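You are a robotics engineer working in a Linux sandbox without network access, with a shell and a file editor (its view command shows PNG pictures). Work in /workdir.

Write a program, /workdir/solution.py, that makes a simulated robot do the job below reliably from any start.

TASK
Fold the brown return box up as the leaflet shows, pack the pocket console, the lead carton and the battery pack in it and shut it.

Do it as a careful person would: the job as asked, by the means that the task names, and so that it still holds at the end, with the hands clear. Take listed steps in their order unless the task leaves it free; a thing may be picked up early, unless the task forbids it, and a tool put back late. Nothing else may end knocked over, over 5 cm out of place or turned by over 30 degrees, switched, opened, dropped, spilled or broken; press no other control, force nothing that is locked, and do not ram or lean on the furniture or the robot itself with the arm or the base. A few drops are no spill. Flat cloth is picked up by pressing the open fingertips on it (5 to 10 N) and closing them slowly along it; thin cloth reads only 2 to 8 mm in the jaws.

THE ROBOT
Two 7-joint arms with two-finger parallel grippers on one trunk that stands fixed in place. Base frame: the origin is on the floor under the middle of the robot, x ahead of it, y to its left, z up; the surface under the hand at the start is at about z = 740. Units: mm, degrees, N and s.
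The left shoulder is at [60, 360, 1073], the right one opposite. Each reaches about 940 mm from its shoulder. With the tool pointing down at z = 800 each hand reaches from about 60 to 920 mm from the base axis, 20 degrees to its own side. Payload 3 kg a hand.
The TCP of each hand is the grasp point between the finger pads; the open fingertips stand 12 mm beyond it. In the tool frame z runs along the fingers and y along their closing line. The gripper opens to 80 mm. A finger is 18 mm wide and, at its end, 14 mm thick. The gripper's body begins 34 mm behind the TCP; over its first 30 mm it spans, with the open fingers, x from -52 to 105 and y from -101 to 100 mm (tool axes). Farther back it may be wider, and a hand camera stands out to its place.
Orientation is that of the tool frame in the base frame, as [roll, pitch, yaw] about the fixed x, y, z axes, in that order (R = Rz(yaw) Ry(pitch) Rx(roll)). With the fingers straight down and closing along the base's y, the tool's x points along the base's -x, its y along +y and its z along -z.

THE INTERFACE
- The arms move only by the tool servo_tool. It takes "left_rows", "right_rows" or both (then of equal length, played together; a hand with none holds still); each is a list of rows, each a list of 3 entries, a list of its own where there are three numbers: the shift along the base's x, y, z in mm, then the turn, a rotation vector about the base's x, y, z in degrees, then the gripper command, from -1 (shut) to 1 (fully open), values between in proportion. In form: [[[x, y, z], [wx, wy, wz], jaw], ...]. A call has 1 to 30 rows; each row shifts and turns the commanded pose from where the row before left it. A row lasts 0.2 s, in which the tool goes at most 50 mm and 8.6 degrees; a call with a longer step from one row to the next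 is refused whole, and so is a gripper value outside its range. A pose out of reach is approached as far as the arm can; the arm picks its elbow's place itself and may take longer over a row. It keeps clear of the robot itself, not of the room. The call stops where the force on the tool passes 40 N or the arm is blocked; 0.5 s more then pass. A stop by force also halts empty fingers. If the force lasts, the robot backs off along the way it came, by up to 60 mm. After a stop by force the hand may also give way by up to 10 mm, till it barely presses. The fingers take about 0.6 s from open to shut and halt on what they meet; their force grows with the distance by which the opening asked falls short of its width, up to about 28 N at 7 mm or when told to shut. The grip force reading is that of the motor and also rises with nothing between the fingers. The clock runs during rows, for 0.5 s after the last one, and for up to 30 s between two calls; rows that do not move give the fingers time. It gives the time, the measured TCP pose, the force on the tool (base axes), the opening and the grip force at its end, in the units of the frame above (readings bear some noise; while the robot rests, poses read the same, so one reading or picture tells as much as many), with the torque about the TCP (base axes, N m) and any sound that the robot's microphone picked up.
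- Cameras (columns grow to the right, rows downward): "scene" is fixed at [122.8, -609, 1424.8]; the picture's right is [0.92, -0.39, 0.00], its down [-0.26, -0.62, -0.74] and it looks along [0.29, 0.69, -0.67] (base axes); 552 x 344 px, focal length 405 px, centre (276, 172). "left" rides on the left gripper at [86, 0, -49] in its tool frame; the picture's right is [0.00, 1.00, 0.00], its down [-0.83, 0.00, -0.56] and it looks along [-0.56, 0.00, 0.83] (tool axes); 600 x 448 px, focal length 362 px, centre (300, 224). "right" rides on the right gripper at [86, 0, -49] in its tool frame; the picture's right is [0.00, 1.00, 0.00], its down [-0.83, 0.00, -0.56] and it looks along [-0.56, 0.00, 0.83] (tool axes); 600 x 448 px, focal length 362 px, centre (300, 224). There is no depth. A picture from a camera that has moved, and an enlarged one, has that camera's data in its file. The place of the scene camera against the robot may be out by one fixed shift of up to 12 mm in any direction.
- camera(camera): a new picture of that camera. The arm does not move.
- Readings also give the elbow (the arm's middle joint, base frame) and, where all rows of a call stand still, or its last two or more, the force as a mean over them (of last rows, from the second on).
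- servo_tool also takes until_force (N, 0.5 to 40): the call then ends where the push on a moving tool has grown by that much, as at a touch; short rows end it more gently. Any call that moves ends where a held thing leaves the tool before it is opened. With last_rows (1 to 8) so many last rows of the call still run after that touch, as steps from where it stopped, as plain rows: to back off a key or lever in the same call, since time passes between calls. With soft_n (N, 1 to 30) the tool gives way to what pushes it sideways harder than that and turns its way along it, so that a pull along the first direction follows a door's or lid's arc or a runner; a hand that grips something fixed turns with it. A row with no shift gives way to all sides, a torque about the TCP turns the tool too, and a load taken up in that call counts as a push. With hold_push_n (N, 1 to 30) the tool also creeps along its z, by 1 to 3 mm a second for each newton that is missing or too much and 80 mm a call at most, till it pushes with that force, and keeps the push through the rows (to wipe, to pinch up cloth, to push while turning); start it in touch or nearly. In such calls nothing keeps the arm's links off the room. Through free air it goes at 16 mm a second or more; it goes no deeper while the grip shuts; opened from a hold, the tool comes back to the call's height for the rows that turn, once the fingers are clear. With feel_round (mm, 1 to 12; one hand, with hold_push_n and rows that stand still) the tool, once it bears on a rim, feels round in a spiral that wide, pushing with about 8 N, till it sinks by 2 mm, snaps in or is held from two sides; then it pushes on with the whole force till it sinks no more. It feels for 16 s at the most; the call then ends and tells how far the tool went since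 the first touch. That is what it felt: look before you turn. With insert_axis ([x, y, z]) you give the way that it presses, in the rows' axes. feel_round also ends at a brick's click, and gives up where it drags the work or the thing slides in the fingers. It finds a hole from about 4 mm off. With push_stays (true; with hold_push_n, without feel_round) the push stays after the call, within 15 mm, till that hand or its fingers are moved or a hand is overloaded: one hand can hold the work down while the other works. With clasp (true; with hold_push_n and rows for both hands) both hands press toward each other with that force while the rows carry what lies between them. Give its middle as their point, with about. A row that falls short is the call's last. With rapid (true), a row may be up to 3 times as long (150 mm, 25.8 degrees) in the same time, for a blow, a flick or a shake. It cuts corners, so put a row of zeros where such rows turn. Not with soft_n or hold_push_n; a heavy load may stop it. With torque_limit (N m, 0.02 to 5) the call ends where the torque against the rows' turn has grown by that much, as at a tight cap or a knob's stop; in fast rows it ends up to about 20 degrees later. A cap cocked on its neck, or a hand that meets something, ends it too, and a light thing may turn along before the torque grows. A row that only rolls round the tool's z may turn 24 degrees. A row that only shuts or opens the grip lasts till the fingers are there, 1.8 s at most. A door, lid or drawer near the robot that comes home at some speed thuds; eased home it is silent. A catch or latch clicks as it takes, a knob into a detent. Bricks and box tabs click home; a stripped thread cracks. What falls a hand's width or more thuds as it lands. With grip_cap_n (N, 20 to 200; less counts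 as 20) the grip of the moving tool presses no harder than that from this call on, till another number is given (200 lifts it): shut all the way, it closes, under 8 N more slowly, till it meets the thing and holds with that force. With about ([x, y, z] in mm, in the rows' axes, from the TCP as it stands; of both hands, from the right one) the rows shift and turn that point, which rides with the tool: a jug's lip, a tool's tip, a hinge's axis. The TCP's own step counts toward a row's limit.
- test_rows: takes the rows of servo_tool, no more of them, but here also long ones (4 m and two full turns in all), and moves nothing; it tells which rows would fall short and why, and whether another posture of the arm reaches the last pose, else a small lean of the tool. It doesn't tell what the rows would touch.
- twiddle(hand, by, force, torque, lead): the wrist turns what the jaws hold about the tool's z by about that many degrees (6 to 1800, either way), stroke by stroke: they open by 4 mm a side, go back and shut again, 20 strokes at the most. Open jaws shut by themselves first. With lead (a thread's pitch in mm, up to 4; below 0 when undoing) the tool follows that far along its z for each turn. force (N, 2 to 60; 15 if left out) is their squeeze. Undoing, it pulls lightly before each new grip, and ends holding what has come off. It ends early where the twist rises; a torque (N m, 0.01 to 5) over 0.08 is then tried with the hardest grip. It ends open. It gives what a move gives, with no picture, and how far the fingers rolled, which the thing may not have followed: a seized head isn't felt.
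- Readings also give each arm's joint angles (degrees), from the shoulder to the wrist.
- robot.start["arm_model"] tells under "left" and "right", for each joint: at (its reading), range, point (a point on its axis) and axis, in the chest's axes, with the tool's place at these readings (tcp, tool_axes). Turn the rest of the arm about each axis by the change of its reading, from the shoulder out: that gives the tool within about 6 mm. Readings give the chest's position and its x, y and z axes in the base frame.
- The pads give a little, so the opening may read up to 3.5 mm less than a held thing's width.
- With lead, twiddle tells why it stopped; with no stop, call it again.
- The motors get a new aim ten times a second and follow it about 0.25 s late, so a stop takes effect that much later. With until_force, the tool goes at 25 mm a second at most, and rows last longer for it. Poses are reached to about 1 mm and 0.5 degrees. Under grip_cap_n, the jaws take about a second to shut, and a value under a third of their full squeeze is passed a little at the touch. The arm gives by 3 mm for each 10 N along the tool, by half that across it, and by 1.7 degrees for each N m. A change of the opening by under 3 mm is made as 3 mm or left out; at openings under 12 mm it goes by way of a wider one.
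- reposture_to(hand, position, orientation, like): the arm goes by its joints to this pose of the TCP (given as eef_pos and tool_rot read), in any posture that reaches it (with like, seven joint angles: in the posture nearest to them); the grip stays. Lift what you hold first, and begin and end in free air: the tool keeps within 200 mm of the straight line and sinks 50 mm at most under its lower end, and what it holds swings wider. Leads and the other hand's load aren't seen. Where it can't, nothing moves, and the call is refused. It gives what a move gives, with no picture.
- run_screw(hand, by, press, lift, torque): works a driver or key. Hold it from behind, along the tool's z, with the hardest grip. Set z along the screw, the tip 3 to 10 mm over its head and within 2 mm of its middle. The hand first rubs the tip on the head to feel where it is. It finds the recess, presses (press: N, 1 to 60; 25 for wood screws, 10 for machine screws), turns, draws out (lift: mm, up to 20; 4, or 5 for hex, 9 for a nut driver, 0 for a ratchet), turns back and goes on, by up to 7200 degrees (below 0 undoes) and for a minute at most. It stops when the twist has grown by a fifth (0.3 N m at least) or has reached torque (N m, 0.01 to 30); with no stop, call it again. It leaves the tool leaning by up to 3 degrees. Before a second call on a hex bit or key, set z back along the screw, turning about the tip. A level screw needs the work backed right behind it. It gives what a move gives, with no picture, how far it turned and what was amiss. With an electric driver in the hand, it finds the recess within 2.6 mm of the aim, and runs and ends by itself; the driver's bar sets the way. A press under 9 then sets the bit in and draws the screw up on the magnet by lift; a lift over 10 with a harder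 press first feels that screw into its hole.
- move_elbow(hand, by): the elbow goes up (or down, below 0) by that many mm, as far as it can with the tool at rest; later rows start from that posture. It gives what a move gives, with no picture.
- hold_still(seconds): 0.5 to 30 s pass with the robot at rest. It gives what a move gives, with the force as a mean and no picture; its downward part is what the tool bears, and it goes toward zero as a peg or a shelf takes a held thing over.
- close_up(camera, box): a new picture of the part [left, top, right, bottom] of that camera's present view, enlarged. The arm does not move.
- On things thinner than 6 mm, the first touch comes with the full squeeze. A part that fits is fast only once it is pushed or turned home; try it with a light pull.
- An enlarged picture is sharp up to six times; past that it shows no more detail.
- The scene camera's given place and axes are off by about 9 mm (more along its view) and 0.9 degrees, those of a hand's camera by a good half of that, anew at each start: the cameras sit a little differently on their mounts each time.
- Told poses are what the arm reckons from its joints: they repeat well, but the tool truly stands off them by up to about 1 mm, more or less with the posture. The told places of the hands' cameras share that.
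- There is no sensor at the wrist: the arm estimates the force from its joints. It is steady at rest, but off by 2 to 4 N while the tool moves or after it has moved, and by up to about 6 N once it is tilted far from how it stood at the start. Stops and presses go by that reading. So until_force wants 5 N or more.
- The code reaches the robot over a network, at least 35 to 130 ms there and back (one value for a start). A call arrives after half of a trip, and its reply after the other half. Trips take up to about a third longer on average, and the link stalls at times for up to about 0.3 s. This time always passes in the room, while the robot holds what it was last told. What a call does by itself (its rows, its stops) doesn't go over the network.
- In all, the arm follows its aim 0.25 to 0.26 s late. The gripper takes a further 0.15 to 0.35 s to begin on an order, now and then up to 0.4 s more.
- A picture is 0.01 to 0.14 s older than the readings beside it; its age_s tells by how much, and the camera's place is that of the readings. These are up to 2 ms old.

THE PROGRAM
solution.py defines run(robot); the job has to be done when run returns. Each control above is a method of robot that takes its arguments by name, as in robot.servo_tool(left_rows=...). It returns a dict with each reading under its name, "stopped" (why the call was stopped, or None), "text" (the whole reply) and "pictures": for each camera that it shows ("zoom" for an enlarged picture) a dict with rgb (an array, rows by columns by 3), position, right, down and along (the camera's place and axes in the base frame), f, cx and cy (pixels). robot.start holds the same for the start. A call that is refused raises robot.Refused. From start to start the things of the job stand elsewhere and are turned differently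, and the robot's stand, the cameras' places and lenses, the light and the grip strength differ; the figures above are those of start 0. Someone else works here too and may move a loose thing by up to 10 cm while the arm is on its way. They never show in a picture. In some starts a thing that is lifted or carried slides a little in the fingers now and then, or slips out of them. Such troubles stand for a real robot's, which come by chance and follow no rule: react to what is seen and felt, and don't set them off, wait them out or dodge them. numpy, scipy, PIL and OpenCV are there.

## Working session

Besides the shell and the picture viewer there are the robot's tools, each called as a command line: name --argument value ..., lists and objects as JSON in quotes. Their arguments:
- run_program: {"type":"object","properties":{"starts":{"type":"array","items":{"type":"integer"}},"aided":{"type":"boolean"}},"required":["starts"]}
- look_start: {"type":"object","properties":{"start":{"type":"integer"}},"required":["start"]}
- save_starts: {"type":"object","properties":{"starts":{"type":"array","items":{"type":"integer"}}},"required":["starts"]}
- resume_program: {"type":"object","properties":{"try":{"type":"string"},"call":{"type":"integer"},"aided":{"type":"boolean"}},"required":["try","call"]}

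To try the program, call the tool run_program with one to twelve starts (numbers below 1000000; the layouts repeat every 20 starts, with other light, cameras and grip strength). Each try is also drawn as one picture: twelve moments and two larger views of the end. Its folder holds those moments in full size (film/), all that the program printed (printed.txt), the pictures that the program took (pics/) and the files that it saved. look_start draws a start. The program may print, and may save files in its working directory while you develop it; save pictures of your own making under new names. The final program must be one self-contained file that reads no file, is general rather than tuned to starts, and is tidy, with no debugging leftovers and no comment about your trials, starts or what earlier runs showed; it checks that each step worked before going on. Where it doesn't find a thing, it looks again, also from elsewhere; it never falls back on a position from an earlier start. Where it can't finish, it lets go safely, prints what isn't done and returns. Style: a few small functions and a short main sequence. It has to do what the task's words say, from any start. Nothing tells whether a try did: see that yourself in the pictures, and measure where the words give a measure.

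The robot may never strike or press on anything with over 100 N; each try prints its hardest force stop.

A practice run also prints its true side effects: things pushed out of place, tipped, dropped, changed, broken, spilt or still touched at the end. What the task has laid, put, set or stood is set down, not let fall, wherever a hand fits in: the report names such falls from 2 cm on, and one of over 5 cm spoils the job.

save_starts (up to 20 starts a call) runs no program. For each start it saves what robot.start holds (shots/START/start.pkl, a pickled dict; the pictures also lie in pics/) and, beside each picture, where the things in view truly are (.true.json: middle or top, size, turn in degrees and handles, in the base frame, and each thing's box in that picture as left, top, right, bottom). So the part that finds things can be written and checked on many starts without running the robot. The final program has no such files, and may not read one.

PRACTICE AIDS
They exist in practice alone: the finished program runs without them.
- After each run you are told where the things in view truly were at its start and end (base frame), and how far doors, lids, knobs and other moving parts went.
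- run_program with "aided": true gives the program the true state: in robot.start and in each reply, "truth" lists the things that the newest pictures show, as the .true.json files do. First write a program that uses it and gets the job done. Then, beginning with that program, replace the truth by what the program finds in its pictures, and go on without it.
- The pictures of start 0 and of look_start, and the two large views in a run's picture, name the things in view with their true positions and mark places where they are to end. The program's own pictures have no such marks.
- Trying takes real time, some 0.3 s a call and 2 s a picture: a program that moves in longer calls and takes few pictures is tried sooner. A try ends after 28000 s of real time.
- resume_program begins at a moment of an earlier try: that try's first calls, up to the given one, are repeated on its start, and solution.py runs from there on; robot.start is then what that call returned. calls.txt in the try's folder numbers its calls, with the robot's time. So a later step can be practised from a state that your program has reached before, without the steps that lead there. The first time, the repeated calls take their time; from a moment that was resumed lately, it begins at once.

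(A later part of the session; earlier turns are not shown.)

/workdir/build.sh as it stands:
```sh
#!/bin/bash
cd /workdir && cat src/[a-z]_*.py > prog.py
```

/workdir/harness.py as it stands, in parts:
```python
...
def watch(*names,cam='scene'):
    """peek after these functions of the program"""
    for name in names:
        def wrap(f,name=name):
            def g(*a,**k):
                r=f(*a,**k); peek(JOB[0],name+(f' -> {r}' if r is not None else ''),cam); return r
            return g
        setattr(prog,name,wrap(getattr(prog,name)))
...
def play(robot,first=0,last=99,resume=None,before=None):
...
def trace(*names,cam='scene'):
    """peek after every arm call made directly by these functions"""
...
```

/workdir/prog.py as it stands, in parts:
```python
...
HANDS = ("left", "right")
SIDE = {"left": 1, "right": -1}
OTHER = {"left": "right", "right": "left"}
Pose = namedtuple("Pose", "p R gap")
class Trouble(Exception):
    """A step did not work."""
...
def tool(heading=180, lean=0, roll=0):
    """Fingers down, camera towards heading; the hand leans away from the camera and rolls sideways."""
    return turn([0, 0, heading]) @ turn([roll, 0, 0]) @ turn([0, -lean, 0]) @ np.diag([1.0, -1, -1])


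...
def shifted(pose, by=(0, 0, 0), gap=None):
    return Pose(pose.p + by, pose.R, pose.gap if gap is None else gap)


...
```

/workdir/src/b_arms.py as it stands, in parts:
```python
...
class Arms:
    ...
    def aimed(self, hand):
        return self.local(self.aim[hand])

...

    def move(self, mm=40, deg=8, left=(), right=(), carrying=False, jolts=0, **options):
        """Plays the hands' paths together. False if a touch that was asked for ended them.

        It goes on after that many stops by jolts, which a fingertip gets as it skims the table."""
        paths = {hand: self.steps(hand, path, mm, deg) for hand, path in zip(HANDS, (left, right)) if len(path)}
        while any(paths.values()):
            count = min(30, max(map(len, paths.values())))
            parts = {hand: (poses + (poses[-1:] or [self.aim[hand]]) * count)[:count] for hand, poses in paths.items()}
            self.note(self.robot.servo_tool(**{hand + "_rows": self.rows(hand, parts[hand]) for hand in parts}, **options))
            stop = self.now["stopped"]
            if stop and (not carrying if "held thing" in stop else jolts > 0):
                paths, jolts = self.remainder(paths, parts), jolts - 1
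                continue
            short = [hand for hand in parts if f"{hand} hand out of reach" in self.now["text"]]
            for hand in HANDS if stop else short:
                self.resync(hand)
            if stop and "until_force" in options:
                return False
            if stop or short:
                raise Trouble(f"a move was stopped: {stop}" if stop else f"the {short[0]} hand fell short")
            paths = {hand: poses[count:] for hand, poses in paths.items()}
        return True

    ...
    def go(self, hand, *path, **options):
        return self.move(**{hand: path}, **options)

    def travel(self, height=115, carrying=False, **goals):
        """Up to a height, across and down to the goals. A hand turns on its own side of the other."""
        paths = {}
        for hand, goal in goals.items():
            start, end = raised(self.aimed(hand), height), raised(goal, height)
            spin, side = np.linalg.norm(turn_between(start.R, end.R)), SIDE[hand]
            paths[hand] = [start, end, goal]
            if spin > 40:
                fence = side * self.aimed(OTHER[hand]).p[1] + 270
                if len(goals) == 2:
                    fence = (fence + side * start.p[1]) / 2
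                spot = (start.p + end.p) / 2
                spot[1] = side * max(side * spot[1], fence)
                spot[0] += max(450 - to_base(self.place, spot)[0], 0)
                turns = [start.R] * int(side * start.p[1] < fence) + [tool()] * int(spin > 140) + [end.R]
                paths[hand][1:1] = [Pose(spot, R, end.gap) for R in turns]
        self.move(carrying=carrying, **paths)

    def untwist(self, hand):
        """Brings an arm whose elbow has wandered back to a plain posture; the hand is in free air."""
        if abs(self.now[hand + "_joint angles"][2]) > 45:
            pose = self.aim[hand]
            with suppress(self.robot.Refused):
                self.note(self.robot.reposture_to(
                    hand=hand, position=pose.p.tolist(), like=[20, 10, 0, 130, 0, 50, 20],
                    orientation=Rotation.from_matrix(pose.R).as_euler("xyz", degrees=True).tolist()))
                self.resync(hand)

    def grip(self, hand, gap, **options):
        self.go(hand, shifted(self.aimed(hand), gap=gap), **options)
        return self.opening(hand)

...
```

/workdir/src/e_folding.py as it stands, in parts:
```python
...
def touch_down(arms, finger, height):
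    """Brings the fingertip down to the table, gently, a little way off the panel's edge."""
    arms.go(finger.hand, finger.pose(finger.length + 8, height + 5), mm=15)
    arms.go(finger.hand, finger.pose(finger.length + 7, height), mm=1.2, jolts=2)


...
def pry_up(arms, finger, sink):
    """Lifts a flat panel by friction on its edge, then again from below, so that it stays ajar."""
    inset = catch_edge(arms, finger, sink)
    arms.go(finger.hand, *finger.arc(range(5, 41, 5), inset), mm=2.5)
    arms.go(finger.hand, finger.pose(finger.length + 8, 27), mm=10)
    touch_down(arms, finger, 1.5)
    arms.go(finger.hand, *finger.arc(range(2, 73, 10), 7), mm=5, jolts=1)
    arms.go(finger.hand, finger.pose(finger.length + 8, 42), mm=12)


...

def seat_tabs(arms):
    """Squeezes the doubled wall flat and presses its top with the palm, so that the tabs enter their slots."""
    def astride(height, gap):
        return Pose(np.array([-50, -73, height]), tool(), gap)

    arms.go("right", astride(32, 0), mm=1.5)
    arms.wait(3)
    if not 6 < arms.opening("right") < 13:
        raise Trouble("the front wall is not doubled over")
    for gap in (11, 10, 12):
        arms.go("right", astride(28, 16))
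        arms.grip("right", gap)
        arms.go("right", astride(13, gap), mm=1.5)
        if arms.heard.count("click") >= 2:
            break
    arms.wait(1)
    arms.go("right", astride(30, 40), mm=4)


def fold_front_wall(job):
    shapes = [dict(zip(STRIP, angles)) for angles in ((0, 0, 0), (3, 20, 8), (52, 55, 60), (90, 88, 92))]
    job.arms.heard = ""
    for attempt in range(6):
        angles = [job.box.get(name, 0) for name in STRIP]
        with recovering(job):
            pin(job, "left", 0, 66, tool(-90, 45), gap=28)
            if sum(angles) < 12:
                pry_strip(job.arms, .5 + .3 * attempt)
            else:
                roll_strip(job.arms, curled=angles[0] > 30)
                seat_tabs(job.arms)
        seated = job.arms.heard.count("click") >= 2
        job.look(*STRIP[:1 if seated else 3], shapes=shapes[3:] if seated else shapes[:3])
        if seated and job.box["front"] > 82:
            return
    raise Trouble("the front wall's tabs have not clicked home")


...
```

```bash
cd /workdir; ./l 200 90
```

```text
/workdir/runs/069_start36
pinch r [-51.3 -72.5  25.1] (0,-1,-0) 9.1 30.9 [90.0, 70.2, 109.9]
roll r [-51.  -72.4  25.8] (-4,-2,3) 10.4 31.9 [90.5, 74.0, 106.3]
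open r [-51.1 -72.2  25.7] (-1,-1,1) 17.2 0.2 [89.7, 72.7, 106.1]
pinch r [-50.5 -73.   24.7] (-3,-1,0) 9.1 31.5 [89.9, 73.4, 106.8]
roll r [-50.6 -72.5  25.5] (-2,-4,3) 10.4 31.1 [90.5, 76.7, 103.7]
open r [-50.9 -72.3  25.8] (-1,-1,1) 16.9 0.0 [89.7, 73.9, 105.0]
pinch r [-50.5 -73.1  24.7] (1,-2,1) 9.4 30.7 [89.9, 74.9, 105.3]
roll r [-50.5 -72.6  25. ] (-1,-4,4) 10.4 30.5 [90.5, 78.1, 102.3]
open r [-51.  -72.2  25. ] (-1,-1,2) 17.2 0.1 [89.6, 76.0, 103.0]
  #166 heard: click, click <>
palm r [-50.1 -71.2  20.6] (-3,-4,19) 17.2 0.1 [90.5, 81.5, 97.6]
above r [-51.1 -69.1  70.3] (-0,-1,1) 0.0 23.0 [89.5, 81.8, 97.4]
press 60 r [-50.7 -67.8  66.3] (-3,-4,18) 0.0 23.3 [90.5, 81.9, 97.2]
press 57 r [-50.6 -67.6  66.1] (-6,-7,27) 0.0 23.1 [90.6, 85.6, 93.6]
up r [-51.6 -69.   89.3] (-0,-0,-0) 0.0 23.7 [89.5, 85.8, 93.4]
== 4 end at call 177
```

```bash
cd /workdir; python3 - <<'E'
s=open('src/b_arms.py').read()
s=s.replace("carrying=False, jolts=0, **options):","carrying=False, **options):")
s=s.replace('''        It goes on after that many stops by jolts, which a fingertip gets as it skims the table."""
''','''        Slow work in touch goes on after a jolt, such as a fingertip gets as it skims the table."""
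        jolts = 2 if mm < 7 and "until_force" not in options else 0
''')
s=s.replace("self.go(hand, shifted(self.aimed(hand), gap=gap), **options)","self.go(hand, shifted(self.aimed(hand), gap=gap), mm=5, **options)")
open('src/b_arms.py','w').write(s)
s=open('src/e_folding.py').read()
s=s.replace(", jolts=2","").replace(", jolts=1","")
old=s[s.index('def seat_tabs'):s.index('def fold_front_wall')]
new='''def seat_tabs(arms):
    """Squeezes the doubled wall, rocks its tabs into their slots and presses them home with the palm."""
    def astride(height, gap, roll=0):
        return Pose(np.array([-50, -73, height]), tool(180, 0, roll), gap)

    for stroke in range(7):
        arms.go("right", astride(25, 0), mm=1.5)
        if not 6 < arms.grip("right", 0) < 18:
            raise Trouble("the front wall is not doubled over")
        arms.go("right", astride(24, 0, 8), mm=1.5, deg=1.5)
        arms.grip("right", 17)
        arms.go("right", astride(25, 17), mm=4, deg=4)
        if stroke >= 2:
            arms.go("right", astride(9.5, 17), mm=1.5)
            arms.go("right", astride(26, 17), mm=4)
        if stroke >= 2 and arms.heard.count("click") >= 2:
            break
    arms.grip("right", 40)


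'''
s=s.replace(old,new)
s=s.replace("shapes[3:] if seated else shapes[:3]","shapes[3:] if seated else shapes")
open('src/e_folding.py','w').write(s)
E
./build.sh; cat > solution.py <<'E'
import sys; sys.path.insert(0,'/workdir')
from harness import *
def run(robot):
    watch('pry_strip','roll_strip','seat_tabs','pry_up','overbend');trace('fold_flap','fold_back_wall')
    play(robot,4,9,'057_start36',lambda job:job.box.update({'near front ear':84,'far front ear':84}))
E
```

```text
(no output)
```

resume_program --try "057_start36" --call 141 --aided true

```text
start 36: the program ran to its end; ended at 415 s after 56 calls; force stops 2, the hardest at 41 N; side effects: none; picture: runs/070_start36/film.png
truly, at the start (base frame, mm): brown return box middle [474.0, 181.0, 741.0], turned 23.0 degrees; pocket console middle [527.0, -152.0, 757.0], turned -179.0 degrees; brown return box inside top [474.0, 182.0, 743.0], turned 23.0 degrees; lead carton middle [525.0, -242.0, 758.0], turned 174.0 degrees; battery pack middle [522.0, -327.0, 756.0], turned -176.0 degrees; order board middle [525.0, -232.0, 744.0], turned 178.0 degrees; brown return box right side middle [586.0, 229.0, 741.0], turned to 0.0 degrees (shut 90.0, open 0.0); brown return box front wall middle [515.0, 87.0, 741.0], turned to -0.0 degrees (shut 90.0, open 0.0); brown return box back wall middle [434.0, 274.0, 741.0], turned to -0.0 degrees (shut 90.0, open 0.0); brown return box wall top middle [527.0, 60.0, 741.0], turned to -0.0 degrees (shut 90.0, open 0.0); brown return box right back ear middle [546.0, 323.0, 741.0], turned to 0.0 degrees (shut 90.0, open 0.0); brown return box right front ear middle [627.0, 135.0, 741.0], turned to -0.0 degrees (shut 90.0, open 0.0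); brown return box inner wall middle [538.0, 34.0, 741.0], turned to -0.0 degrees (shut 90.0, open 0.0); yellow cloth middle [749.0, -314.0, 766.0], its own corners [[750.0, -332.0, 741.0], [741.0, -208.0, 741.0], [727.0, -393.0, 755.0], [770.0, -427.0, 741.0]], 20% lying open; red power lead middle [576.0, -524.0, 743.0]; brown return box left back ear middle [322.0, 225.0, 741.0], turned to 0.0 degrees (shut 90.0, open 0.0)
truly, at the end (base frame, mm): brown return box middle [451.0, 118.0, 742.0], turned 3.0 degrees; pocket console middle [527.0, -152.0, 757.0], turned -179.0 degrees; brown return box inside top [451.0, 120.0, 743.0], turned 3.0 degrees; lead carton middle [525.0, -242.0, 758.0], turned 174.0 degrees; battery pack middle [522.0, -327.0, 756.0], turned -176.0 degrees; brown return box wall top middle [454.0, 45.0, 793.0], turned to 80.9 degrees (shut 90.0, open 0.0); brown return box inner wall middle [454.0, 49.0, 768.0], turned to 98.2 degrees (shut 90.0, open 0.0); brown return box front wall middle [455.0, 42.0, 767.0], turned to 89.5 degrees (shut 90.0, open 0.0); brown return box left front ear middle [387.0, 42.0, 768.0], turned to 89.7 degrees (shut 90.0, open 0.0); brown return box left side middle [354.0, 114.0, 767.0], turned to 88.7 degrees (shut 90.0, open 0.0); brown return box right side middle [548.0, 123.0, 767.0], turned to 88.9 degrees (shut 90.0, open 0.0); brown return box left back ear middle [378.0, 192.0, 768.0], turned to 82.1 degrees (shut 90.0, open 0.0); brown return box right back ear middle [516.0, 198.0, 768.0], turned to 83.2 degrees (shut 90.0, open 0.0); brown return box back wall middle [446.0, 221.0, 742.0], turned to -0.0 degrees (shut 90.0, open 0.0); brown return box lid middle [441.0, 317.0, 741.0], turned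 to 0.0 degrees (shut 90.0, open 0.0); order board middle [525.0, -232.0, 744.0], turned 178.0 degrees
truly, parts that move: brown return box right side turns from 90 (shut) to 0 (open) degrees: 0 at the start, 0 to 91.1 on the way, 88.9 at the end; brown return box front wall turns from 90 (shut) to 0 (open) degrees: -0 at the start, -0 to 90.6 on the way, 89.5 at the end; brown return box back wall turns from 90 (shut) to 0 (open) degrees: -0 at the start, -0.1 to 0.5 on the way, -0 at the end; brown return box wall top turns from 90 (shut) to 0 (open) degrees: -0 at the start, -0.2 to 82.9 on the way, 80.9 at the end; brown return box right back ear turns from 90 (shut) to 0 (open) degrees: 0 at the start, 0 to 83.8 on the way, 83.2 at the end; brown return box right front ear turns from 90 (shut) to 0 (open) degrees: -0 at the start, -0 to 91.6 on the way, 89.6 at the end; brown return box inner wall turns from 90 (shut) to 0 (open) degrees: -0 at the start, -0 to 109.2 on the way, 98.2 at the end; brown return box left back ear turns from 90 (shut) to 0 (open) degrees: 0 at the start, 0 to 84 on the way, 82.1 at the end
```

```bash
cd /workdir; ./l 200 90
```

```text
/workdir/runs/070_start36
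== 4 fold the front wall from call 142
  #148 stopped in row 2 (right hand): the force on the tool passed its limit at 40 N (the readings are <fold_front_wall:830/pry_strip:774/catch_edge:634> [1.2, 0.8, 5.2] [-0.7, -1.1, 1.8]
#154 pry_strip l:(2,69,18) F(2,4,21) o28 r:(-49,-206,63) F(0,-1,-0) o0 ns=87 fs=89 nfe=84 ffe=84 nbe=83 fbe=83 top=30 inner=4 (2,1)
#157 t338  look [453. 122.  -1.] err[-0.3 -0.1  0. ] F25 ns=85(89) nbe=83(87) top=30(21) inner=4(12)
#170 roll_strip l:(2,70,17) F(1,1,25) o28 r:(-50,-68,34) F(1,1,1) o22 ns=88 nfe=90 ffe=90 front=88 top=82 inner=77 (1,0)
  #186 heard: click, click <fold_front_wall:833/seat_tabs:815>
#189 seat_tabs l:(2,69,18) F(1,-0,25) o28 r:(-51,-75,27) F(-1,-0,-1) o40 inner=98 (2,-2)
#192 t403  look [454. 121.  -0.] err[0.7 0.3 0.5] F28 nfe=90(84) ffe=90(84) nbe=82(87) top=82(88) inner=98(92)
== 5 make room for the lid from call 192
  #193 CLOSE hands 0 table 76 <make_room:567/slide_tray:592>
  #197 stopped in row 7 (left hand): the force on the tool passed its limit at 41 N (the readings are  <make_room:570/look:452> [0.6, -2.8, 3.1] [-2.3, -5.5, 0.7]
  #197 CLOSE hands 0 table 76 <make_room:570/look:452>
#197 t415  look [452. 122.   3.] err[1. 4. 0.] F6 nfe=90(84) nbe=82(87) top=81(88) inner=98(92)
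FAILED a move was stopped: stopped in row 7 (left hand): the force on the tool passed its limit at 41 N (the readings are from after the stop) (hand on the other arm); the commanded pose is now the me
```

```bash
cd /workdir; python3 - <<'E'
s=open('src/b_arms.py').read()
s=s.replace('''        paths = {}
        for hand, goal in goals.items():
''','''        paths = {}
        if len(goals) == 1:
            self.give_way(*goals.items())
        for hand, goal in goals.items():
''')
s=s.replace('''    def untwist(''','''    def give_way(self, mover):
        """Moves an idle hand aside from where the other is going."""
        hand = OTHER[mover[0]]
        idle, side = self.aimed(hand), SIDE[hand]
        lack = min(side * mover[1].p[1] + 290, 430) - side * idle.p[1]
        if idle.p[2] > 150 and lack > 0:
            self.go(hand, shifted(idle, (0, side * lack, 0)))

    def untwist(''')
s=s.replace('''        if len(goals) == 1:
            self.give_way(*goals.items())
''','''        for hand in set(HANDS) - set(goals):
            self.give_way(hand, goals[OTHER[hand]])
''').replace('''    def give_way(self, mover):
        """Moves an idle hand aside from where the other is going."""
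        hand = OTHER[mover[0]]
''','''    def give_way(self, hand, goal):
        """Moves an idle hand aside from the other's goal."""
''').replace("mover[1].p[1]","goal.p[1]")
open('src/b_arms.py','w').write(s)
s=open('src/e_folding.py').read()
s=s.replace('''arms.go("right", astride(9.5, 17), mm=1.5)''','''arms.go("right", astride(20, 17), shifted(astride(9, 17), (0, 3, 0)), mm=1.5)''')
open('src/e_folding.py','w').write(s)
E
./build.sh; cat > solution.py <<'E'
import sys; sys.path.insert(0,'/workdir')
from harness import *
def run(robot):
    watch('pry_strip','roll_strip','seat_tabs','pry_up','overbend');trace('fold_flap','fold_back_wall')
    play(robot,5,9,'070_start36')
E
```

```text
(no output)
```

resume_program --try "070_start36" --call 192 --aided true

```text
start 36: the program ran to its end; ended at 416 s after 7 calls; force stops 2, the hardest at 53 N; side effects: none; picture: runs/071_start36/film.png
truly, at the start (base frame, mm): brown return box middle [474.0, 181.0, 741.0], turned 23.0 degrees; pocket console middle [527.0, -152.0, 757.0], turned -179.0 degrees; brown return box inside top [474.0, 182.0, 743.0], turned 23.0 degrees; lead carton middle [525.0, -242.0, 758.0], turned 174.0 degrees; battery pack middle [522.0, -327.0, 756.0], turned -176.0 degrees; order board middle [525.0, -232.0, 744.0], turned 178.0 degrees; brown return box right side middle [586.0, 229.0, 741.0], turned to 0.0 degrees (shut 90.0, open 0.0); brown return box front wall middle [515.0, 87.0, 741.0], turned to -0.0 degrees (shut 90.0, open 0.0); brown return box back wall middle [434.0, 274.0, 741.0], turned to -0.0 degrees (shut 90.0, open 0.0); brown return box wall top middle [527.0, 60.0, 741.0], turned to -0.0 degrees (shut 90.0, open 0.0); brown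 return box right back ear middle [546.0, 323.0, 741.0], turned to 0.0 degrees (shut 90.0, open 0.0); brown return box right front ear middle [627.0, 135.0, 741.0], turned to -0.0 degrees (shut 90.0, open 0.0); brown return box inner wall middle [538.0, 34.0, 741.0], turned to -0.0 degrees (shut 90.0, open 0.0); yellow cloth middle [749.0, -314.0, 766.0], its own corners [[750.0, -332.0, 741.0], [741.0, -208.0, 741.0], [727.0, -393.0, 755.0], [770.0, -427.0, 741.0]], 20% lying open; red power lead middle [576.0, -524.0, 743.0]; brown return box left back ear middle [322.0, 225.0, 741.0], turned to 0.0 degrees (shut 90.0, open 0.0)
truly, at the end (base frame, mm): brown return box middle [452.0, 121.0, 741.0], turned 3.0 degrees; pocket console middle [527.0, -152.0, 757.0], turned -179.0 degrees; brown return box inside top [452.0, 123.0, 743.0], turned 3.0 degrees; lead carton middle [525.0, -242.0, 758.0], turned 174.0 degrees; battery pack middle [522.0, -327.0, 756.0], turned -176.0 degrees; brown return box wall top middle [455.0, 48.0, 793.0], turned to 80.5 degrees (shut 90.0, open 0.0); brown return box inner wall middle [455.0, 51.0, 769.0], turned to 98.6 degrees (shut 90.0, open 0.0); brown return box front wall middle [456.0, 44.0, 767.0], turned to 89.5 degrees (shut 90.0, open 0.0); brown return box right front ear middle [523.0, 51.0, 768.0], turned to 89.6 degrees (shut 90.0, open 0.0); brown return box left front ear middle [388.0, 45.0, 768.0], turned to 89.7 degrees (shut 90.0, open 0.0); brown return box right side middle [549.0, 126.0, 767.0], turned to 88.9 degrees (shut 90.0, open 0.0); brown return box left side middle [355.0, 117.0, 767.0], turned to 88.7 degrees (shut 90.0, open 0.0); brown return box right back ear middle [517.0, 201.0, 768.0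], turned to 83.3 degrees (shut 90.0, open 0.0); brown return box left back ear middle [380.0, 195.0, 768.0], turned to 82.1 degrees (shut 90.0, open 0.0); brown return box back wall middle [447.0, 223.0, 741.0], turned to 0.0 degrees (shut 90.0, open 0.0); brown return box lid middle [443.0, 320.0, 741.0], turned to 0.0 degrees (shut 90.0, open 0.0)
truly, parts that move: brown return box right side turns from 90 (shut) to 0 (open) degrees: 0 at the start, 0 to 91.1 on the way, 88.9 at the end; brown return box front wall turns from 90 (shut) to 0 (open) degrees: -0 at the start, -0 to 90.6 on the way, 89.5 at the end; brown return box back wall turns from 90 (shut) to 0 (open) degrees: -0 at the start, -0.1 to 0.5 on the way, 0 at the end; brown return box wall top turns from 90 (shut) to 0 (open) degrees: -0 at the start, -0.2 to 82.9 on the way, 80.5 at the end; brown return box right back ear turns from 90 (shut) to 0 (open) degrees: 0 at the start, 0 to 83.8 on the way, 83.3 at the end; brown return box right front ear turns from 90 (shut) to 0 (open) degrees: -0 at the start, -0 to 91.6 on the way, 89.6 at the end; brown return box inner wall turns from 90 (shut) to 0 (open) degrees: -0 at the start, -0 to 109.2 on the way, 98.6 at the end; brown return box left back ear turns from 90 (shut) to 0 (open) degrees: 0 at the start, 0 to 84 on the way, 82.1 at the end
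```

```bash
cd /workdir; ./l 200 90
```

```text
/workdir/runs/071_start36
== 5 make room for the lid from call 193
  #199 stopped in row 6 (left hand): the force on the tool passed its limit at 53 N (the readings are  <make_room:579/look:461> [2.1, -1.4, 0.0] [-1.4, 0.8, 2.2]
  #199 CLOSE hands 0 table 76 <make_room:579/look:461>
#199 t416  look [452. 122.   3.] err[0. 1. 0.] F4 ns=89 fs=89 nfe=90(84) ffe=90(84) nbe=82(87) fbe=83(81) front=90 top=80(88) inner=99(92)
FAILED a move was stopped: stopped in row 6 (left hand): the force on the tool passed its limit at 53 N (the readings are from after the stop) (hand on the other arm); the commanded pose is now the me
```

```bash
cd /workdir; python3 - <<'E'
s=open('src/b_arms.py').read()
s=s.replace('''        self.move(carrying=carrying, **paths)
''','''        if len(goals) == 2:
            inward = {hand: SIDE[hand] * (path[-3].p[1] - path[-1].p[1]) > 0 for hand, path in paths.items()}
            self.move(**{hand: path[:-1 - inward[hand]] for hand, path in paths.items()})
            paths = {hand: path[-2:] for hand, path in paths.items()}
        self.move(carrying=carrying, **paths)
''')
s=s.replace('''A hand turns on its own side of the other."""''','''A hand turns on its own side of the other,
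        and comes nearer only when the other has left."""''')
open('src/b_arms.py','w').write(s)
E
./build.sh
```

```text
(no output)
```

resume_program --try "070_start36" --call 192 --aided true

```text
start 36: the program ran to its end; ended at 810 s after 206 calls; force stops 0; side effects: none; picture: runs/072_start36/film.png
truly, at the start (base frame, mm): brown return box middle [474.0, 181.0, 741.0], turned 23.0 degrees; pocket console middle [527.0, -152.0, 757.0], turned -179.0 degrees; brown return box inside top [474.0, 182.0, 743.0], turned 23.0 degrees; lead carton middle [525.0, -242.0, 758.0], turned 174.0 degrees; battery pack middle [522.0, -327.0, 756.0], turned -176.0 degrees; order board middle [525.0, -232.0, 744.0], turned 178.0 degrees; brown return box right side middle [586.0, 229.0, 741.0], turned to 0.0 degrees (shut 90.0, open 0.0); brown return box front wall middle [515.0, 87.0, 741.0], turned to -0.0 degrees (shut 90.0, open 0.0); brown return box back wall middle [434.0, 274.0, 741.0], turned to -0.0 degrees (shut 90.0, open 0.0); brown return box wall top middle [527.0, 60.0, 741.0], turned to -0.0 degrees (shut 90.0, open 0.0); brown return box right back ear middle [546.0, 323.0, 741.0], turned to 0.0 degrees (shut 90.0, open 0.0); brown return box right front ear middle [627.0, 135.0, 741.0], turned to -0.0 degrees (shut 90.0, open 0.0); brown return box inner wall middle [538.0, 34.0, 741.0], turned to -0.0 degrees (shut 90.0, open 0.0); yellow cloth middle [749.0, -314.0, 766.0], its own corners [[750.0, -332.0, 741.0], [741.0, -208.0, 741.0], [727.0, -393.0, 755.0], [770.0, -427.0, 741.0]], 20% lying open; red power lead middle [576.0, -524.0, 743.0]; brown return box left back ear middle [322.0, 225.0, 741.0],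 turned to 0.0 degrees (shut 90.0, open 0.0)
truly, at the end (base frame, mm): brown return box middle [469.0, 123.0, 742.0], turned 5.0 degrees; pocket console middle [527.0, -152.0, 757.0], turned -179.0 degrees; brown return box inside top [468.0, 124.0, 743.0], turned 5.0 degrees; lead carton middle [525.0, -242.0, 758.0], turned 174.0 degrees; battery pack middle [522.0, -327.0, 756.0], turned -176.0 degrees; brown return box wall top middle [475.0, 49.0, 793.0], turned to 80.4 degrees (shut 90.0, open 0.0); brown return box left front ear middle [407.0, 44.0, 768.0], turned to 89.6 degrees (shut 90.0, open 0.0); brown return box inner wall middle [474.0, 53.0, 769.0], turned to 98.7 degrees (shut 90.0, open 0.0); brown return box front wall middle [475.0, 46.0, 767.0], turned to 89.5 degrees (shut 90.0, open 0.0); brown return box left side middle [372.0, 114.0, 767.0], turned to 88.7 degrees (shut 90.0, open 0.0); brown return box right front ear middle [542.0, 55.0, 768.0], turned to 89.6 degrees (shut 90.0, open 0.0); brown return box left back ear middle [394.0, 194.0, 768.0], turned to 82.1 degrees (shut 90.0, open 0.0); brown return box right side middle [565.0, 131.0, 767.0], turned to 88.9 degrees (shut 90.0, open 0.0); brown return box right back ear middle [531.0, 205.0, 768.0], turned to 83.2 degrees (shut 90.0, open 0.0); brown return box back wall middle [460.0, 224.0, 742.0], turned to -0.0 degrees (shut 90.0, open 0.0); brown return box lid middle [452.0, 321.0, 741.0], turned to 0.0 degrees (shut 90.0, open 0.0)
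truly, parts that move: brown return box right side turns from 90 (shut) to 0 (open) degrees: 0 at the start, 0 to 88.9 on the way, 88.9 at the end; brown return box front wall turns from 90 (shut) to 0 (open) degrees: -0 at the start, -0 to 89.6 on the way, 89.5 at the end; brown return box back wall turns from 90 (shut) to 0 (open) degrees: -0 at the start, -0 to 0.1 on the way, -0 at the end; brown return box wall top turns from 90 (shut) to 0 (open) degrees: -0 at the start, -0 to 81.5 on the way, 80.4 at the end; brown return box right back ear turns from 90 (shut) to 0 (open) degrees: 0 at the start, 0 to 83.3 on the way, 83.2 at the end; brown return box right front ear turns from 90 (shut) to 0 (open) degrees: -0 at the start, -0 to 89.6 on the way, 89.6 at the end; brown return box inner wall turns from 90 (shut) to 0 (open) degrees: -0 at the start, -0 to 98.9 on the way, 98.7 at the end; brown return box left back ear turns from 90 (shut) to 0 (open) degrees: 0 at the start, 0 to 82.1 on the way, 82.1 at the end
```

```bash
cd /workdir; ./l 200 90
```

```text
/workdir/runs/072_start36
== 5 make room for the lid from call 193
#202 t420  look [452. 122.   3.] err[ 0.3  0.5 -0.2] F4 ns=89 fs=89 nfe=90(84) nbe=82(87) fbe=83(81) front=90 top=80(88) inner=99(92)
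== 6 crease the flap from call 202
#218 pry_up l:(-36,337,56) F(1,-0,0) o0 r:(29,195,18) F(-1,-3,12) o70 flap=32 (3,-2)
#220 fold_flap:864 l:(-36,339,73) F(2,-0,-1) o0 r:(29,195,18) F(-1,-2,12) o70  (3,-2)
#224 fold_flap:866 l:(-36,275,45) F(2,3,3) o0 r:(29,195,18) F(-1,-3,12) o70 flap=108 (3,-2)
#226 fold_flap:867 l:(-36,348,128) F(1,-1,1) o0 r:(29,195,18) F(0,-0,11) o70 flap=53 (3,-2)
#232 t478  look [455. 120.   3.] err[0.4 0.  0.2] F14 nfe=90(84) ffe=90(84) nbe=82(87) top=80(88) inner=99(92)
== 7 crease the wings from call 232
  #248 CLOSE hands 0 table 45 <fold_wings:876/stand_up:717/pry_up:663>
  #249 CLOSE hands 0 table 79 <fold_wings:876/stand_up:717/pry_up:664>
#250 pry_up l:(2,213,17) F(3,-0,22) o70 r:(-159,189,57) F(-1,-0,1) o0 nw=10 (3,1)
#254 t514  look [458. 121.   3.] err[0.8 0.1 0.4] F26 nfe=90(84) ffe=90(84) nbe=82(87) top=80(88) inner=99(92)
  #269 CLOSE hands 0 table 45 <fold_wings:876/stand_up:717/pry_up:663>
  #270 CLOSE hands 0 table 79 <fold_wings:876/stand_up:717/pry_up:664>
#271 pry_up l:(1,213,18) F(-1,-1,24) o70 r:(-160,188,56) F(-1,-1,1) o0 nw=31 (0,-0)
#275 t550  look [459. 122.   3.] err[0.6 0.9 0.4] F28 nfe=90(84) ffe=90(84) nbe=82(87) top=80(88) inner=99(92)
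  #288 CLOSE hands 2 table 32 <fold_wings:876/stand_up:717/pry_up:663>
  #289 CLOSE hands 2 table 67 <fold_wings:876/stand_up:717/pry_up:664>
#290 pry_up l:(105,228,60) F(1,-1,1) o80 r:(-58,185,18) F(-2,-1,13) o70 nw=1 (2,2)
#295 t595  look [461. 122.   4.] err[ 0.4  0.3 -0.2] F15 nfe=90(84) ffe=90(84) nbe=82(87) top=80(88) inner=99(92)
  #309 CLOSE hands 2 table 32 <fold_wings:876/stand_up:717/pry_up:663>
  #310 CLOSE hands 2 table 67 <fold_wings:876/stand_up:717/pry_up:664>
#311 pry_up l:(105,228,60) F(-1,1,0) o80 r:(-58,185,18) F(-3,-1,14) o70  (-0,2)
#316 t639  look [461. 123.   4.] err[0.5 0.2 0.1] F15 nfe=90(84) ffe=90(84) nbe=82(87) top=80(88) inner=99(92)
  #329 CLOSE hands 2 table 32 <fold_wings:876/stand_up:717/pry_up:663>
  #330 CLOSE hands 2 table 67 <fold_wings:876/stand_up:717/pry_up:664>
#331 pry_up l:(106,228,60) F(-1,1,3) o80 r:(-57,184,18) F(-3,1,12) o70  (2,1)
#336 t682  look [464. 122.   4.] err[0.9 0.2 0.5] F14 nfe=90(84) ffe=90(84) nbe=82(87) top=80(88) inner=99(92)
  #352 CLOSE hands 0 table 45 <fold_wings:876/stand_up:717/pry_up:663>
  #353 CLOSE hands 0 table 79 <fold_wings:876/stand_up:717/pry_up:664>
#354 pry_up l:(4,213,18) F(3,-1,15) o70 r:(-160,187,56) F(-0,-1,2) o0 nw=29 (1,-0)
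#358 t719  look [465. 123.   5.] err[0.4 0.7 0.5] F18 nfe=90(84) ffe=90(84) nbe=82(87) top=80(88) inner=99(92)
  #371 CLOSE hands 2 table 32 <fold_wings:876/stand_up:717/pry_up:663>
  #372 CLOSE hands 2 table 67 <fold_wings:876/stand_up:717/pry_up:664>
#373 pry_up l:(106,229,60) F(-1,0,3) o80 r:(-57,184,18) F(-4,-1,14) o70 nw=2 (1,1)
#378 t764  look [468. 122.   5.] err[ 0.6  0.5 -0.3] F16 nfe=90(84) ffe=90(84) nbe=82(87) top=80(88) inner=99(92)
  #391 CLOSE hands 2 table 32 <fold_wings:876/stand_up:717/pry_up:663>
  #392 CLOSE hands 2 table 67 <fold_wings:876/stand_up:717/pry_up:664>
#393 pry_up l:(106,228,60) F(-0,-0,2) o80 r:(-57,184,18) F(-3,-2,15) o70  (1,1)
#398 t810  look [469. 123.   5.] err[-0.1 -0.1 -0.1] F15 nfe=90(84) ffe=90(84) nbe=82(87) top=80(88) inner=99(92)
FAILED the panels do not stay upright
```

```bash
cd /workdir; ls; wc -l src/*.py harness.py; cat src/a_geometry.py src/b_arms.py
```

```text
__pycache__
build.sh
dev.py
harness.py
l
l2
pics
pm
prog.py
runs
shots
solution.py
src
start0
tmp
  124 src/a_geometry.py
  143 src/b_arms.py
  159 src/c_seeing.py
  193 src/d_job.py
  292 src/e_folding.py
   45 src/g_main.py
  120 harness.py
 1076 total
"""Folds the brown return box, packs the console, the carton and the battery in it and shuts it.

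Lengths are in mm, angles in degrees. The box frame has its origin on the table under the middle of
the base: u runs along the front wall, away from the robot, v towards the lid and z up.
"""
from collections import namedtuple
from contextlib import contextmanager, suppress

import cv2
import numpy as np
from scipy import ndimage, optimize
from scipy.spatial.transform import Rotation

TABLE = 740.0
HANDS = ("left", "right")
SIDE = {"left": 1, "right": -1}
OTHER = {"left": "right", "right": "left"}
Pose = namedtuple("Pose", "p R gap")


class Trouble(Exception):
    """A step did not work."""


# ---------------------------------------------------------------- geometry

def unit(angle):
    return np.array([np.cos(np.radians(angle)), np.sin(np.radians(angle))])


def turn(vector):
    return cv2.Rodrigues(np.radians(np.asarray(vector, float)))[0]


def turn_between(start, end):
    return Rotation.from_matrix(end @ start.T).as_rotvec(degrees=True)


def wrap(angle, period=360):
    return (angle + period / 2) % period - period / 2


def tool(heading=180, lean=0, roll=0):
    """Fingers down, camera towards heading; the hand leans away from the camera and rolls sideways."""
    return turn([0, 0, heading]) @ turn([roll, 0, 0]) @ turn([0, -lean, 0]) @ np.diag([1.0, -1, -1])


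def put(point, R, gap, part=(0, 0, 12)):
    """The pose that brings a part of the hand (in tool axes; the fingertips' middle) to a point."""
    return Pose(np.asarray(point, float) - R @ np.asarray(part, float), R, gap)


def shifted(pose, by=(0, 0, 0), gap=None):
    return Pose(pose.p + by, pose.R, pose.gap if gap is None else gap)


def raised(pose, height):
    return shifted(pose, (0, 0, max(height - pose.p[2], 0)))


def to_base(place, points):
    """Points of a frame on the table at place (x, y, yaw), in the base frame."""
    return np.asarray(points, float) @ turn([0, 0, place[2]]).T + [place[0], place[1], TABLE]


def to_frame(place, points):
    return (np.asarray(points, float) - [place[0], place[1], TABLE]) @ turn([0, 0, place[2]])


def block(xs, ys, zs):
    return np.array([[(x, y, z) for x, y in ((xs[0], ys[0]), (xs[1], ys[0]), (xs[1], ys[1]), (xs[0], ys[1]))]
                     for z in zs], float)


# ---------------------------------------------------------------- the box

def strip(half, v0, v1, end=None):
    return [(-half, v0), (half, v0), (end or half, v1), (-(end or half), v1)]


def make_panels():
    """Name -> (parent, a point of the crease, its axis, outline on the flat blank)."""
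    panels = {
        "base": (None, (0, 0), (1, 0), strip(96.5, -76.5, 76.5)),
        "front": ("base", (0, -76.5), (-1, 0), strip(98, -76.5, -127.5)),
        "top": ("front", (0, -127.5), (-1, 0), strip(94, -127.5, -134.5)),
        "inner": ("top", (0, -134.5), (-1, 0), strip(94, -134.5, -183, 91.5)),
        "back": ("base", (0, 76.5), (1, 0), strip(96.5, 76.5, 127.5)),
        "lid": ("back", (0, 127.5), (1, 0), strip(93, 127.5, 270.5)),
        "flap": ("lid", (0, 270.5), (1, 0), strip(87.5, 270.5, 314.5, 75.5)),
    }
    for name, s in (("near", -1), ("far", 1)):
        def mirrored(points, t=1):
            return [(s * u, t * v) for u, v in points]
        panels[name + " tab"] = ("inner", (0, -183), (-1, 0), mirrored([(36, -183), (71, -183), (71, -186), (36, -186)]))
        panels[name + " side"] = ("base", (s * 96.5, 0), (0, -s), mirrored([(96.5, -73), (148, -73), (148, 73), (96.5, 73)]))
        panels[name + " wing"] = ("lid", (s * 91.5, 0), (0, -s), mirrored(
            [(91.5, 133), (103, 137), (116, 148), (135.5, 181), (135.5, 249), (91.5, 265.5)]))
        for end, t in (("front", -1), ("back", 1)):
            panels[f"{name} {end} ear"] = (name + " side", (0, t * 73), (t, 0), mirrored(
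                [(99, 73), (146, 73), (146, 113), (136, 132.7), (99, 132.7)], t))
    return panels


PANELS = make_panels()
PLACE = ("x", "y", "yaw")


def place_of(state):
    return np.array([state[key] for key in PLACE])


def box_solids(state):
    """Both faces of every panel in the base frame, for a state of place and crease angles."""
    frames, solids = {None: (np.eye(3), np.zeros(3))}, []
    for name, (parent, point, axis, outline) in PANELS.items():
        R, shift = frames[parent]
        own, pivot = turn(np.array([*axis, 0]) * state.get(name, 0)), np.array([*point, 1.5])
        frames[name] = R, shift = R @ own, R @ (pivot - own @ pivot) + shift
        faces = np.array([[(u, v, z) for u, v in outline] for z in (0, 3)])
        solids.append(to_base(place_of(state), faces @ R.T + shift))
    return solids


# ---------------------------------------------------------------- the arms

class Arms:
    """Moves the hands through poses that are given in a frame on the table (self.place)."""

    def __init__(self, robot):
        self.robot, self.now, self.heard = robot, robot.start, ""
        self.place = np.zeros(3)
        self.aim = {hand: self.measured(hand) for hand in HANDS}

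    def measured(self, hand):
        R = Rotation.from_euler("xyz", self.now[hand + "_tool_rot"], degrees=True).as_matrix()
        return Pose(np.array(self.now[hand + "_eef_pos"], float), R, self.opening(hand))

    def opening(self, hand):
        return self.now[hand + "_opening"]

    def local(self, pose):
        return Pose(to_frame(self.place, pose.p), turn([0, 0, -self.place[2]]) @ pose.R, pose.gap)

    def world(self, pose):
        return Pose(to_base(self.place, pose.p), turn([0, 0, self.place[2]]) @ pose.R, pose.gap)

    def at(self, hand):
        return self.local(self.measured(hand))

    def aimed(self, hand):
        return self.local(self.aim[hand])

    def force(self, hand):
        return np.array(self.now[hand + "_force"]) @ turn([0, 0, self.place[2]])

    def note(self, reply):
        self.now = reply
        self.heard += str(reply.get("heard") or "")

    def resync(self, hand):
        self.aim[hand] = self.measured(hand)._replace(gap=self.aim[hand].gap)

    def steps(self, hand, path, mm, deg):
        """The path, cut into base frame poses that lie a row apart."""
        last, poses = self.aim[hand], []
        for goal in map(self.world, path):
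            shift, spin = goal.p - last.p, turn_between(last.R, goal.R)
            count = int(max(np.linalg.norm(shift) / mm, np.linalg.norm(spin) / deg)) + 1
            poses += [Pose(last.p + shift * k, turn(spin * k) @ last.R, goal.gap) for k in np.arange(1, count + 1) / count]
            last = goal
        return poses

    def rows(self, hand, poses):
        rows = []
        for pose in poses:
            last, self.aim[hand] = self.aim[hand], pose
            rows.append([(pose.p - last.p).tolist(), turn_between(last.R, pose.R).tolist(),
                         float(np.clip(pose.gap / 40 - 1, -1, 1))])
        return rows

    def move(self, mm=40, deg=8, left=(), right=(), carrying=False, **options):
        """Plays the hands' paths together. False if a touch that was asked for ended them.

        Slow work in touch goes on after a jolt, such as a fingertip gets as it skims the table."""
        jolts = 2 if mm < 7 and "until_force" not in options else 0
        paths = {hand: self.steps(hand, path, mm, deg) for hand, path in zip(HANDS, (left, right)) if len(path)}
        while any(paths.values()):
            count = min(30, max(map(len, paths.values())))
            parts = {hand: (poses + (poses[-1:] or [self.aim[hand]]) * count)[:count] for hand, poses in paths.items()}
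            self.note(self.robot.servo_tool(**{hand + "_rows": self.rows(hand, parts[hand]) for hand in parts}, **options))
            stop = self.now["stopped"]
            if stop and (not carrying if "held thing" in stop else jolts > 0):
                paths, jolts = self.remainder(paths, parts), jolts - 1
                continue
            short = [hand for hand in parts if f"{hand} hand out of reach" in self.now["text"]]
            for hand in HANDS if stop else short:
                self.resync(hand)
            if stop and "until_force" in options:
                return False
            if stop or short:
                raise Trouble(f"a move was stopped: {stop}" if stop else f"the {short[0]} hand fell short")
            paths = {hand: poses[count:] for hand, poses in paths.items()}
        return True

    def remainder(self, paths, parts):
        """What is left of the paths after a jolt, or card that sprang out of the jaws, has ended a call."""
        done = np.argmin(sum(np.linalg.norm([pose.p - self.measured(hand).p for pose in parts[hand]], axis=1)
                             for hand in parts))
        rest = {hand: paths.get(hand, [])[done:] or [self.aim[hand]] for hand in HANDS}
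        for hand in HANDS:
            self.resync(hand)
        return {hand: self.steps(hand, [self.local(poses[0])], 2, 4) + poses[1:] for hand, poses in rest.items()}

    def go(self, hand, *path, **options):
        return self.move(**{hand: path}, **options)

    def travel(self, height=115, carrying=False, **goals):
        """Up to a height, across and down to the goals. A hand turns on its own side of the other,
        and comes nearer only when the other has left."""
        paths = {}
        for hand in set(HANDS) - set(goals):
            self.give_way(hand, goals[OTHER[hand]])
        for hand, goal in goals.items():
            start, end = raised(self.aimed(hand), height), raised(goal, height)
            spin, side = np.linalg.norm(turn_between(start.R, end.R)), SIDE[hand]
            paths[hand] = [start, end, goal]
            if spin > 40:
                fence = side * self.aimed(OTHER[hand]).p[1] + 270
                if len(goals) == 2:
                    fence = (fence + side * start.p[1]) / 2
                spot = (start.p + end.p) / 2
                spot[1] = side * max(side * spot[1], fence)
                spot[0] += max(450 - to_base(self.place, spot)[0], 0)
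                turns = [start.R] * int(side * start.p[1] < fence) + [tool()] * int(spin > 140) + [end.R]
                paths[hand][1:1] = [Pose(spot, R, end.gap) for R in turns]
        if len(goals) == 2:
            inward = {hand: SIDE[hand] * (path[-3].p[1] - path[-1].p[1]) > 0 for hand, path in paths.items()}
            self.move(**{hand: path[:-1 - inward[hand]] for hand, path in paths.items()})
            paths = {hand: path[-2:] for hand, path in paths.items()}
        self.move(carrying=carrying, **paths)

    def give_way(self, hand, goal):
        """Moves an idle hand aside from the other's goal."""
        idle, side = self.aimed(hand), SIDE[hand]
        lack = min(side * goal.p[1] + 290, 430) - side * idle.p[1]
        if idle.p[2] > 150 and lack > 0:
            self.go(hand, shifted(idle, (0, side * lack, 0)))

    def untwist(self, hand):
        """Brings an arm whose elbow has wandered back to a plain posture; the hand is in free air."""
        if abs(self.now[hand + "_joint angles"][2]) > 45:
            pose = self.aim[hand]
            with suppress(self.robot.Refused):
                self.note(self.robot.reposture_to(
                    hand=hand, position=pose.p.tolist(), like=[20, 10, 0, 130, 0, 50, 20],
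                    orientation=Rotation.from_matrix(pose.R).as_euler("xyz", degrees=True).tolist()))
                self.resync(hand)

    def grip(self, hand, gap, **options):
        self.go(hand, shifted(self.aimed(hand), gap=gap), mm=5, **options)
        return self.opening(hand)

    def wait(self, seconds):
        self.note(self.robot.hold_still(seconds=seconds))
```

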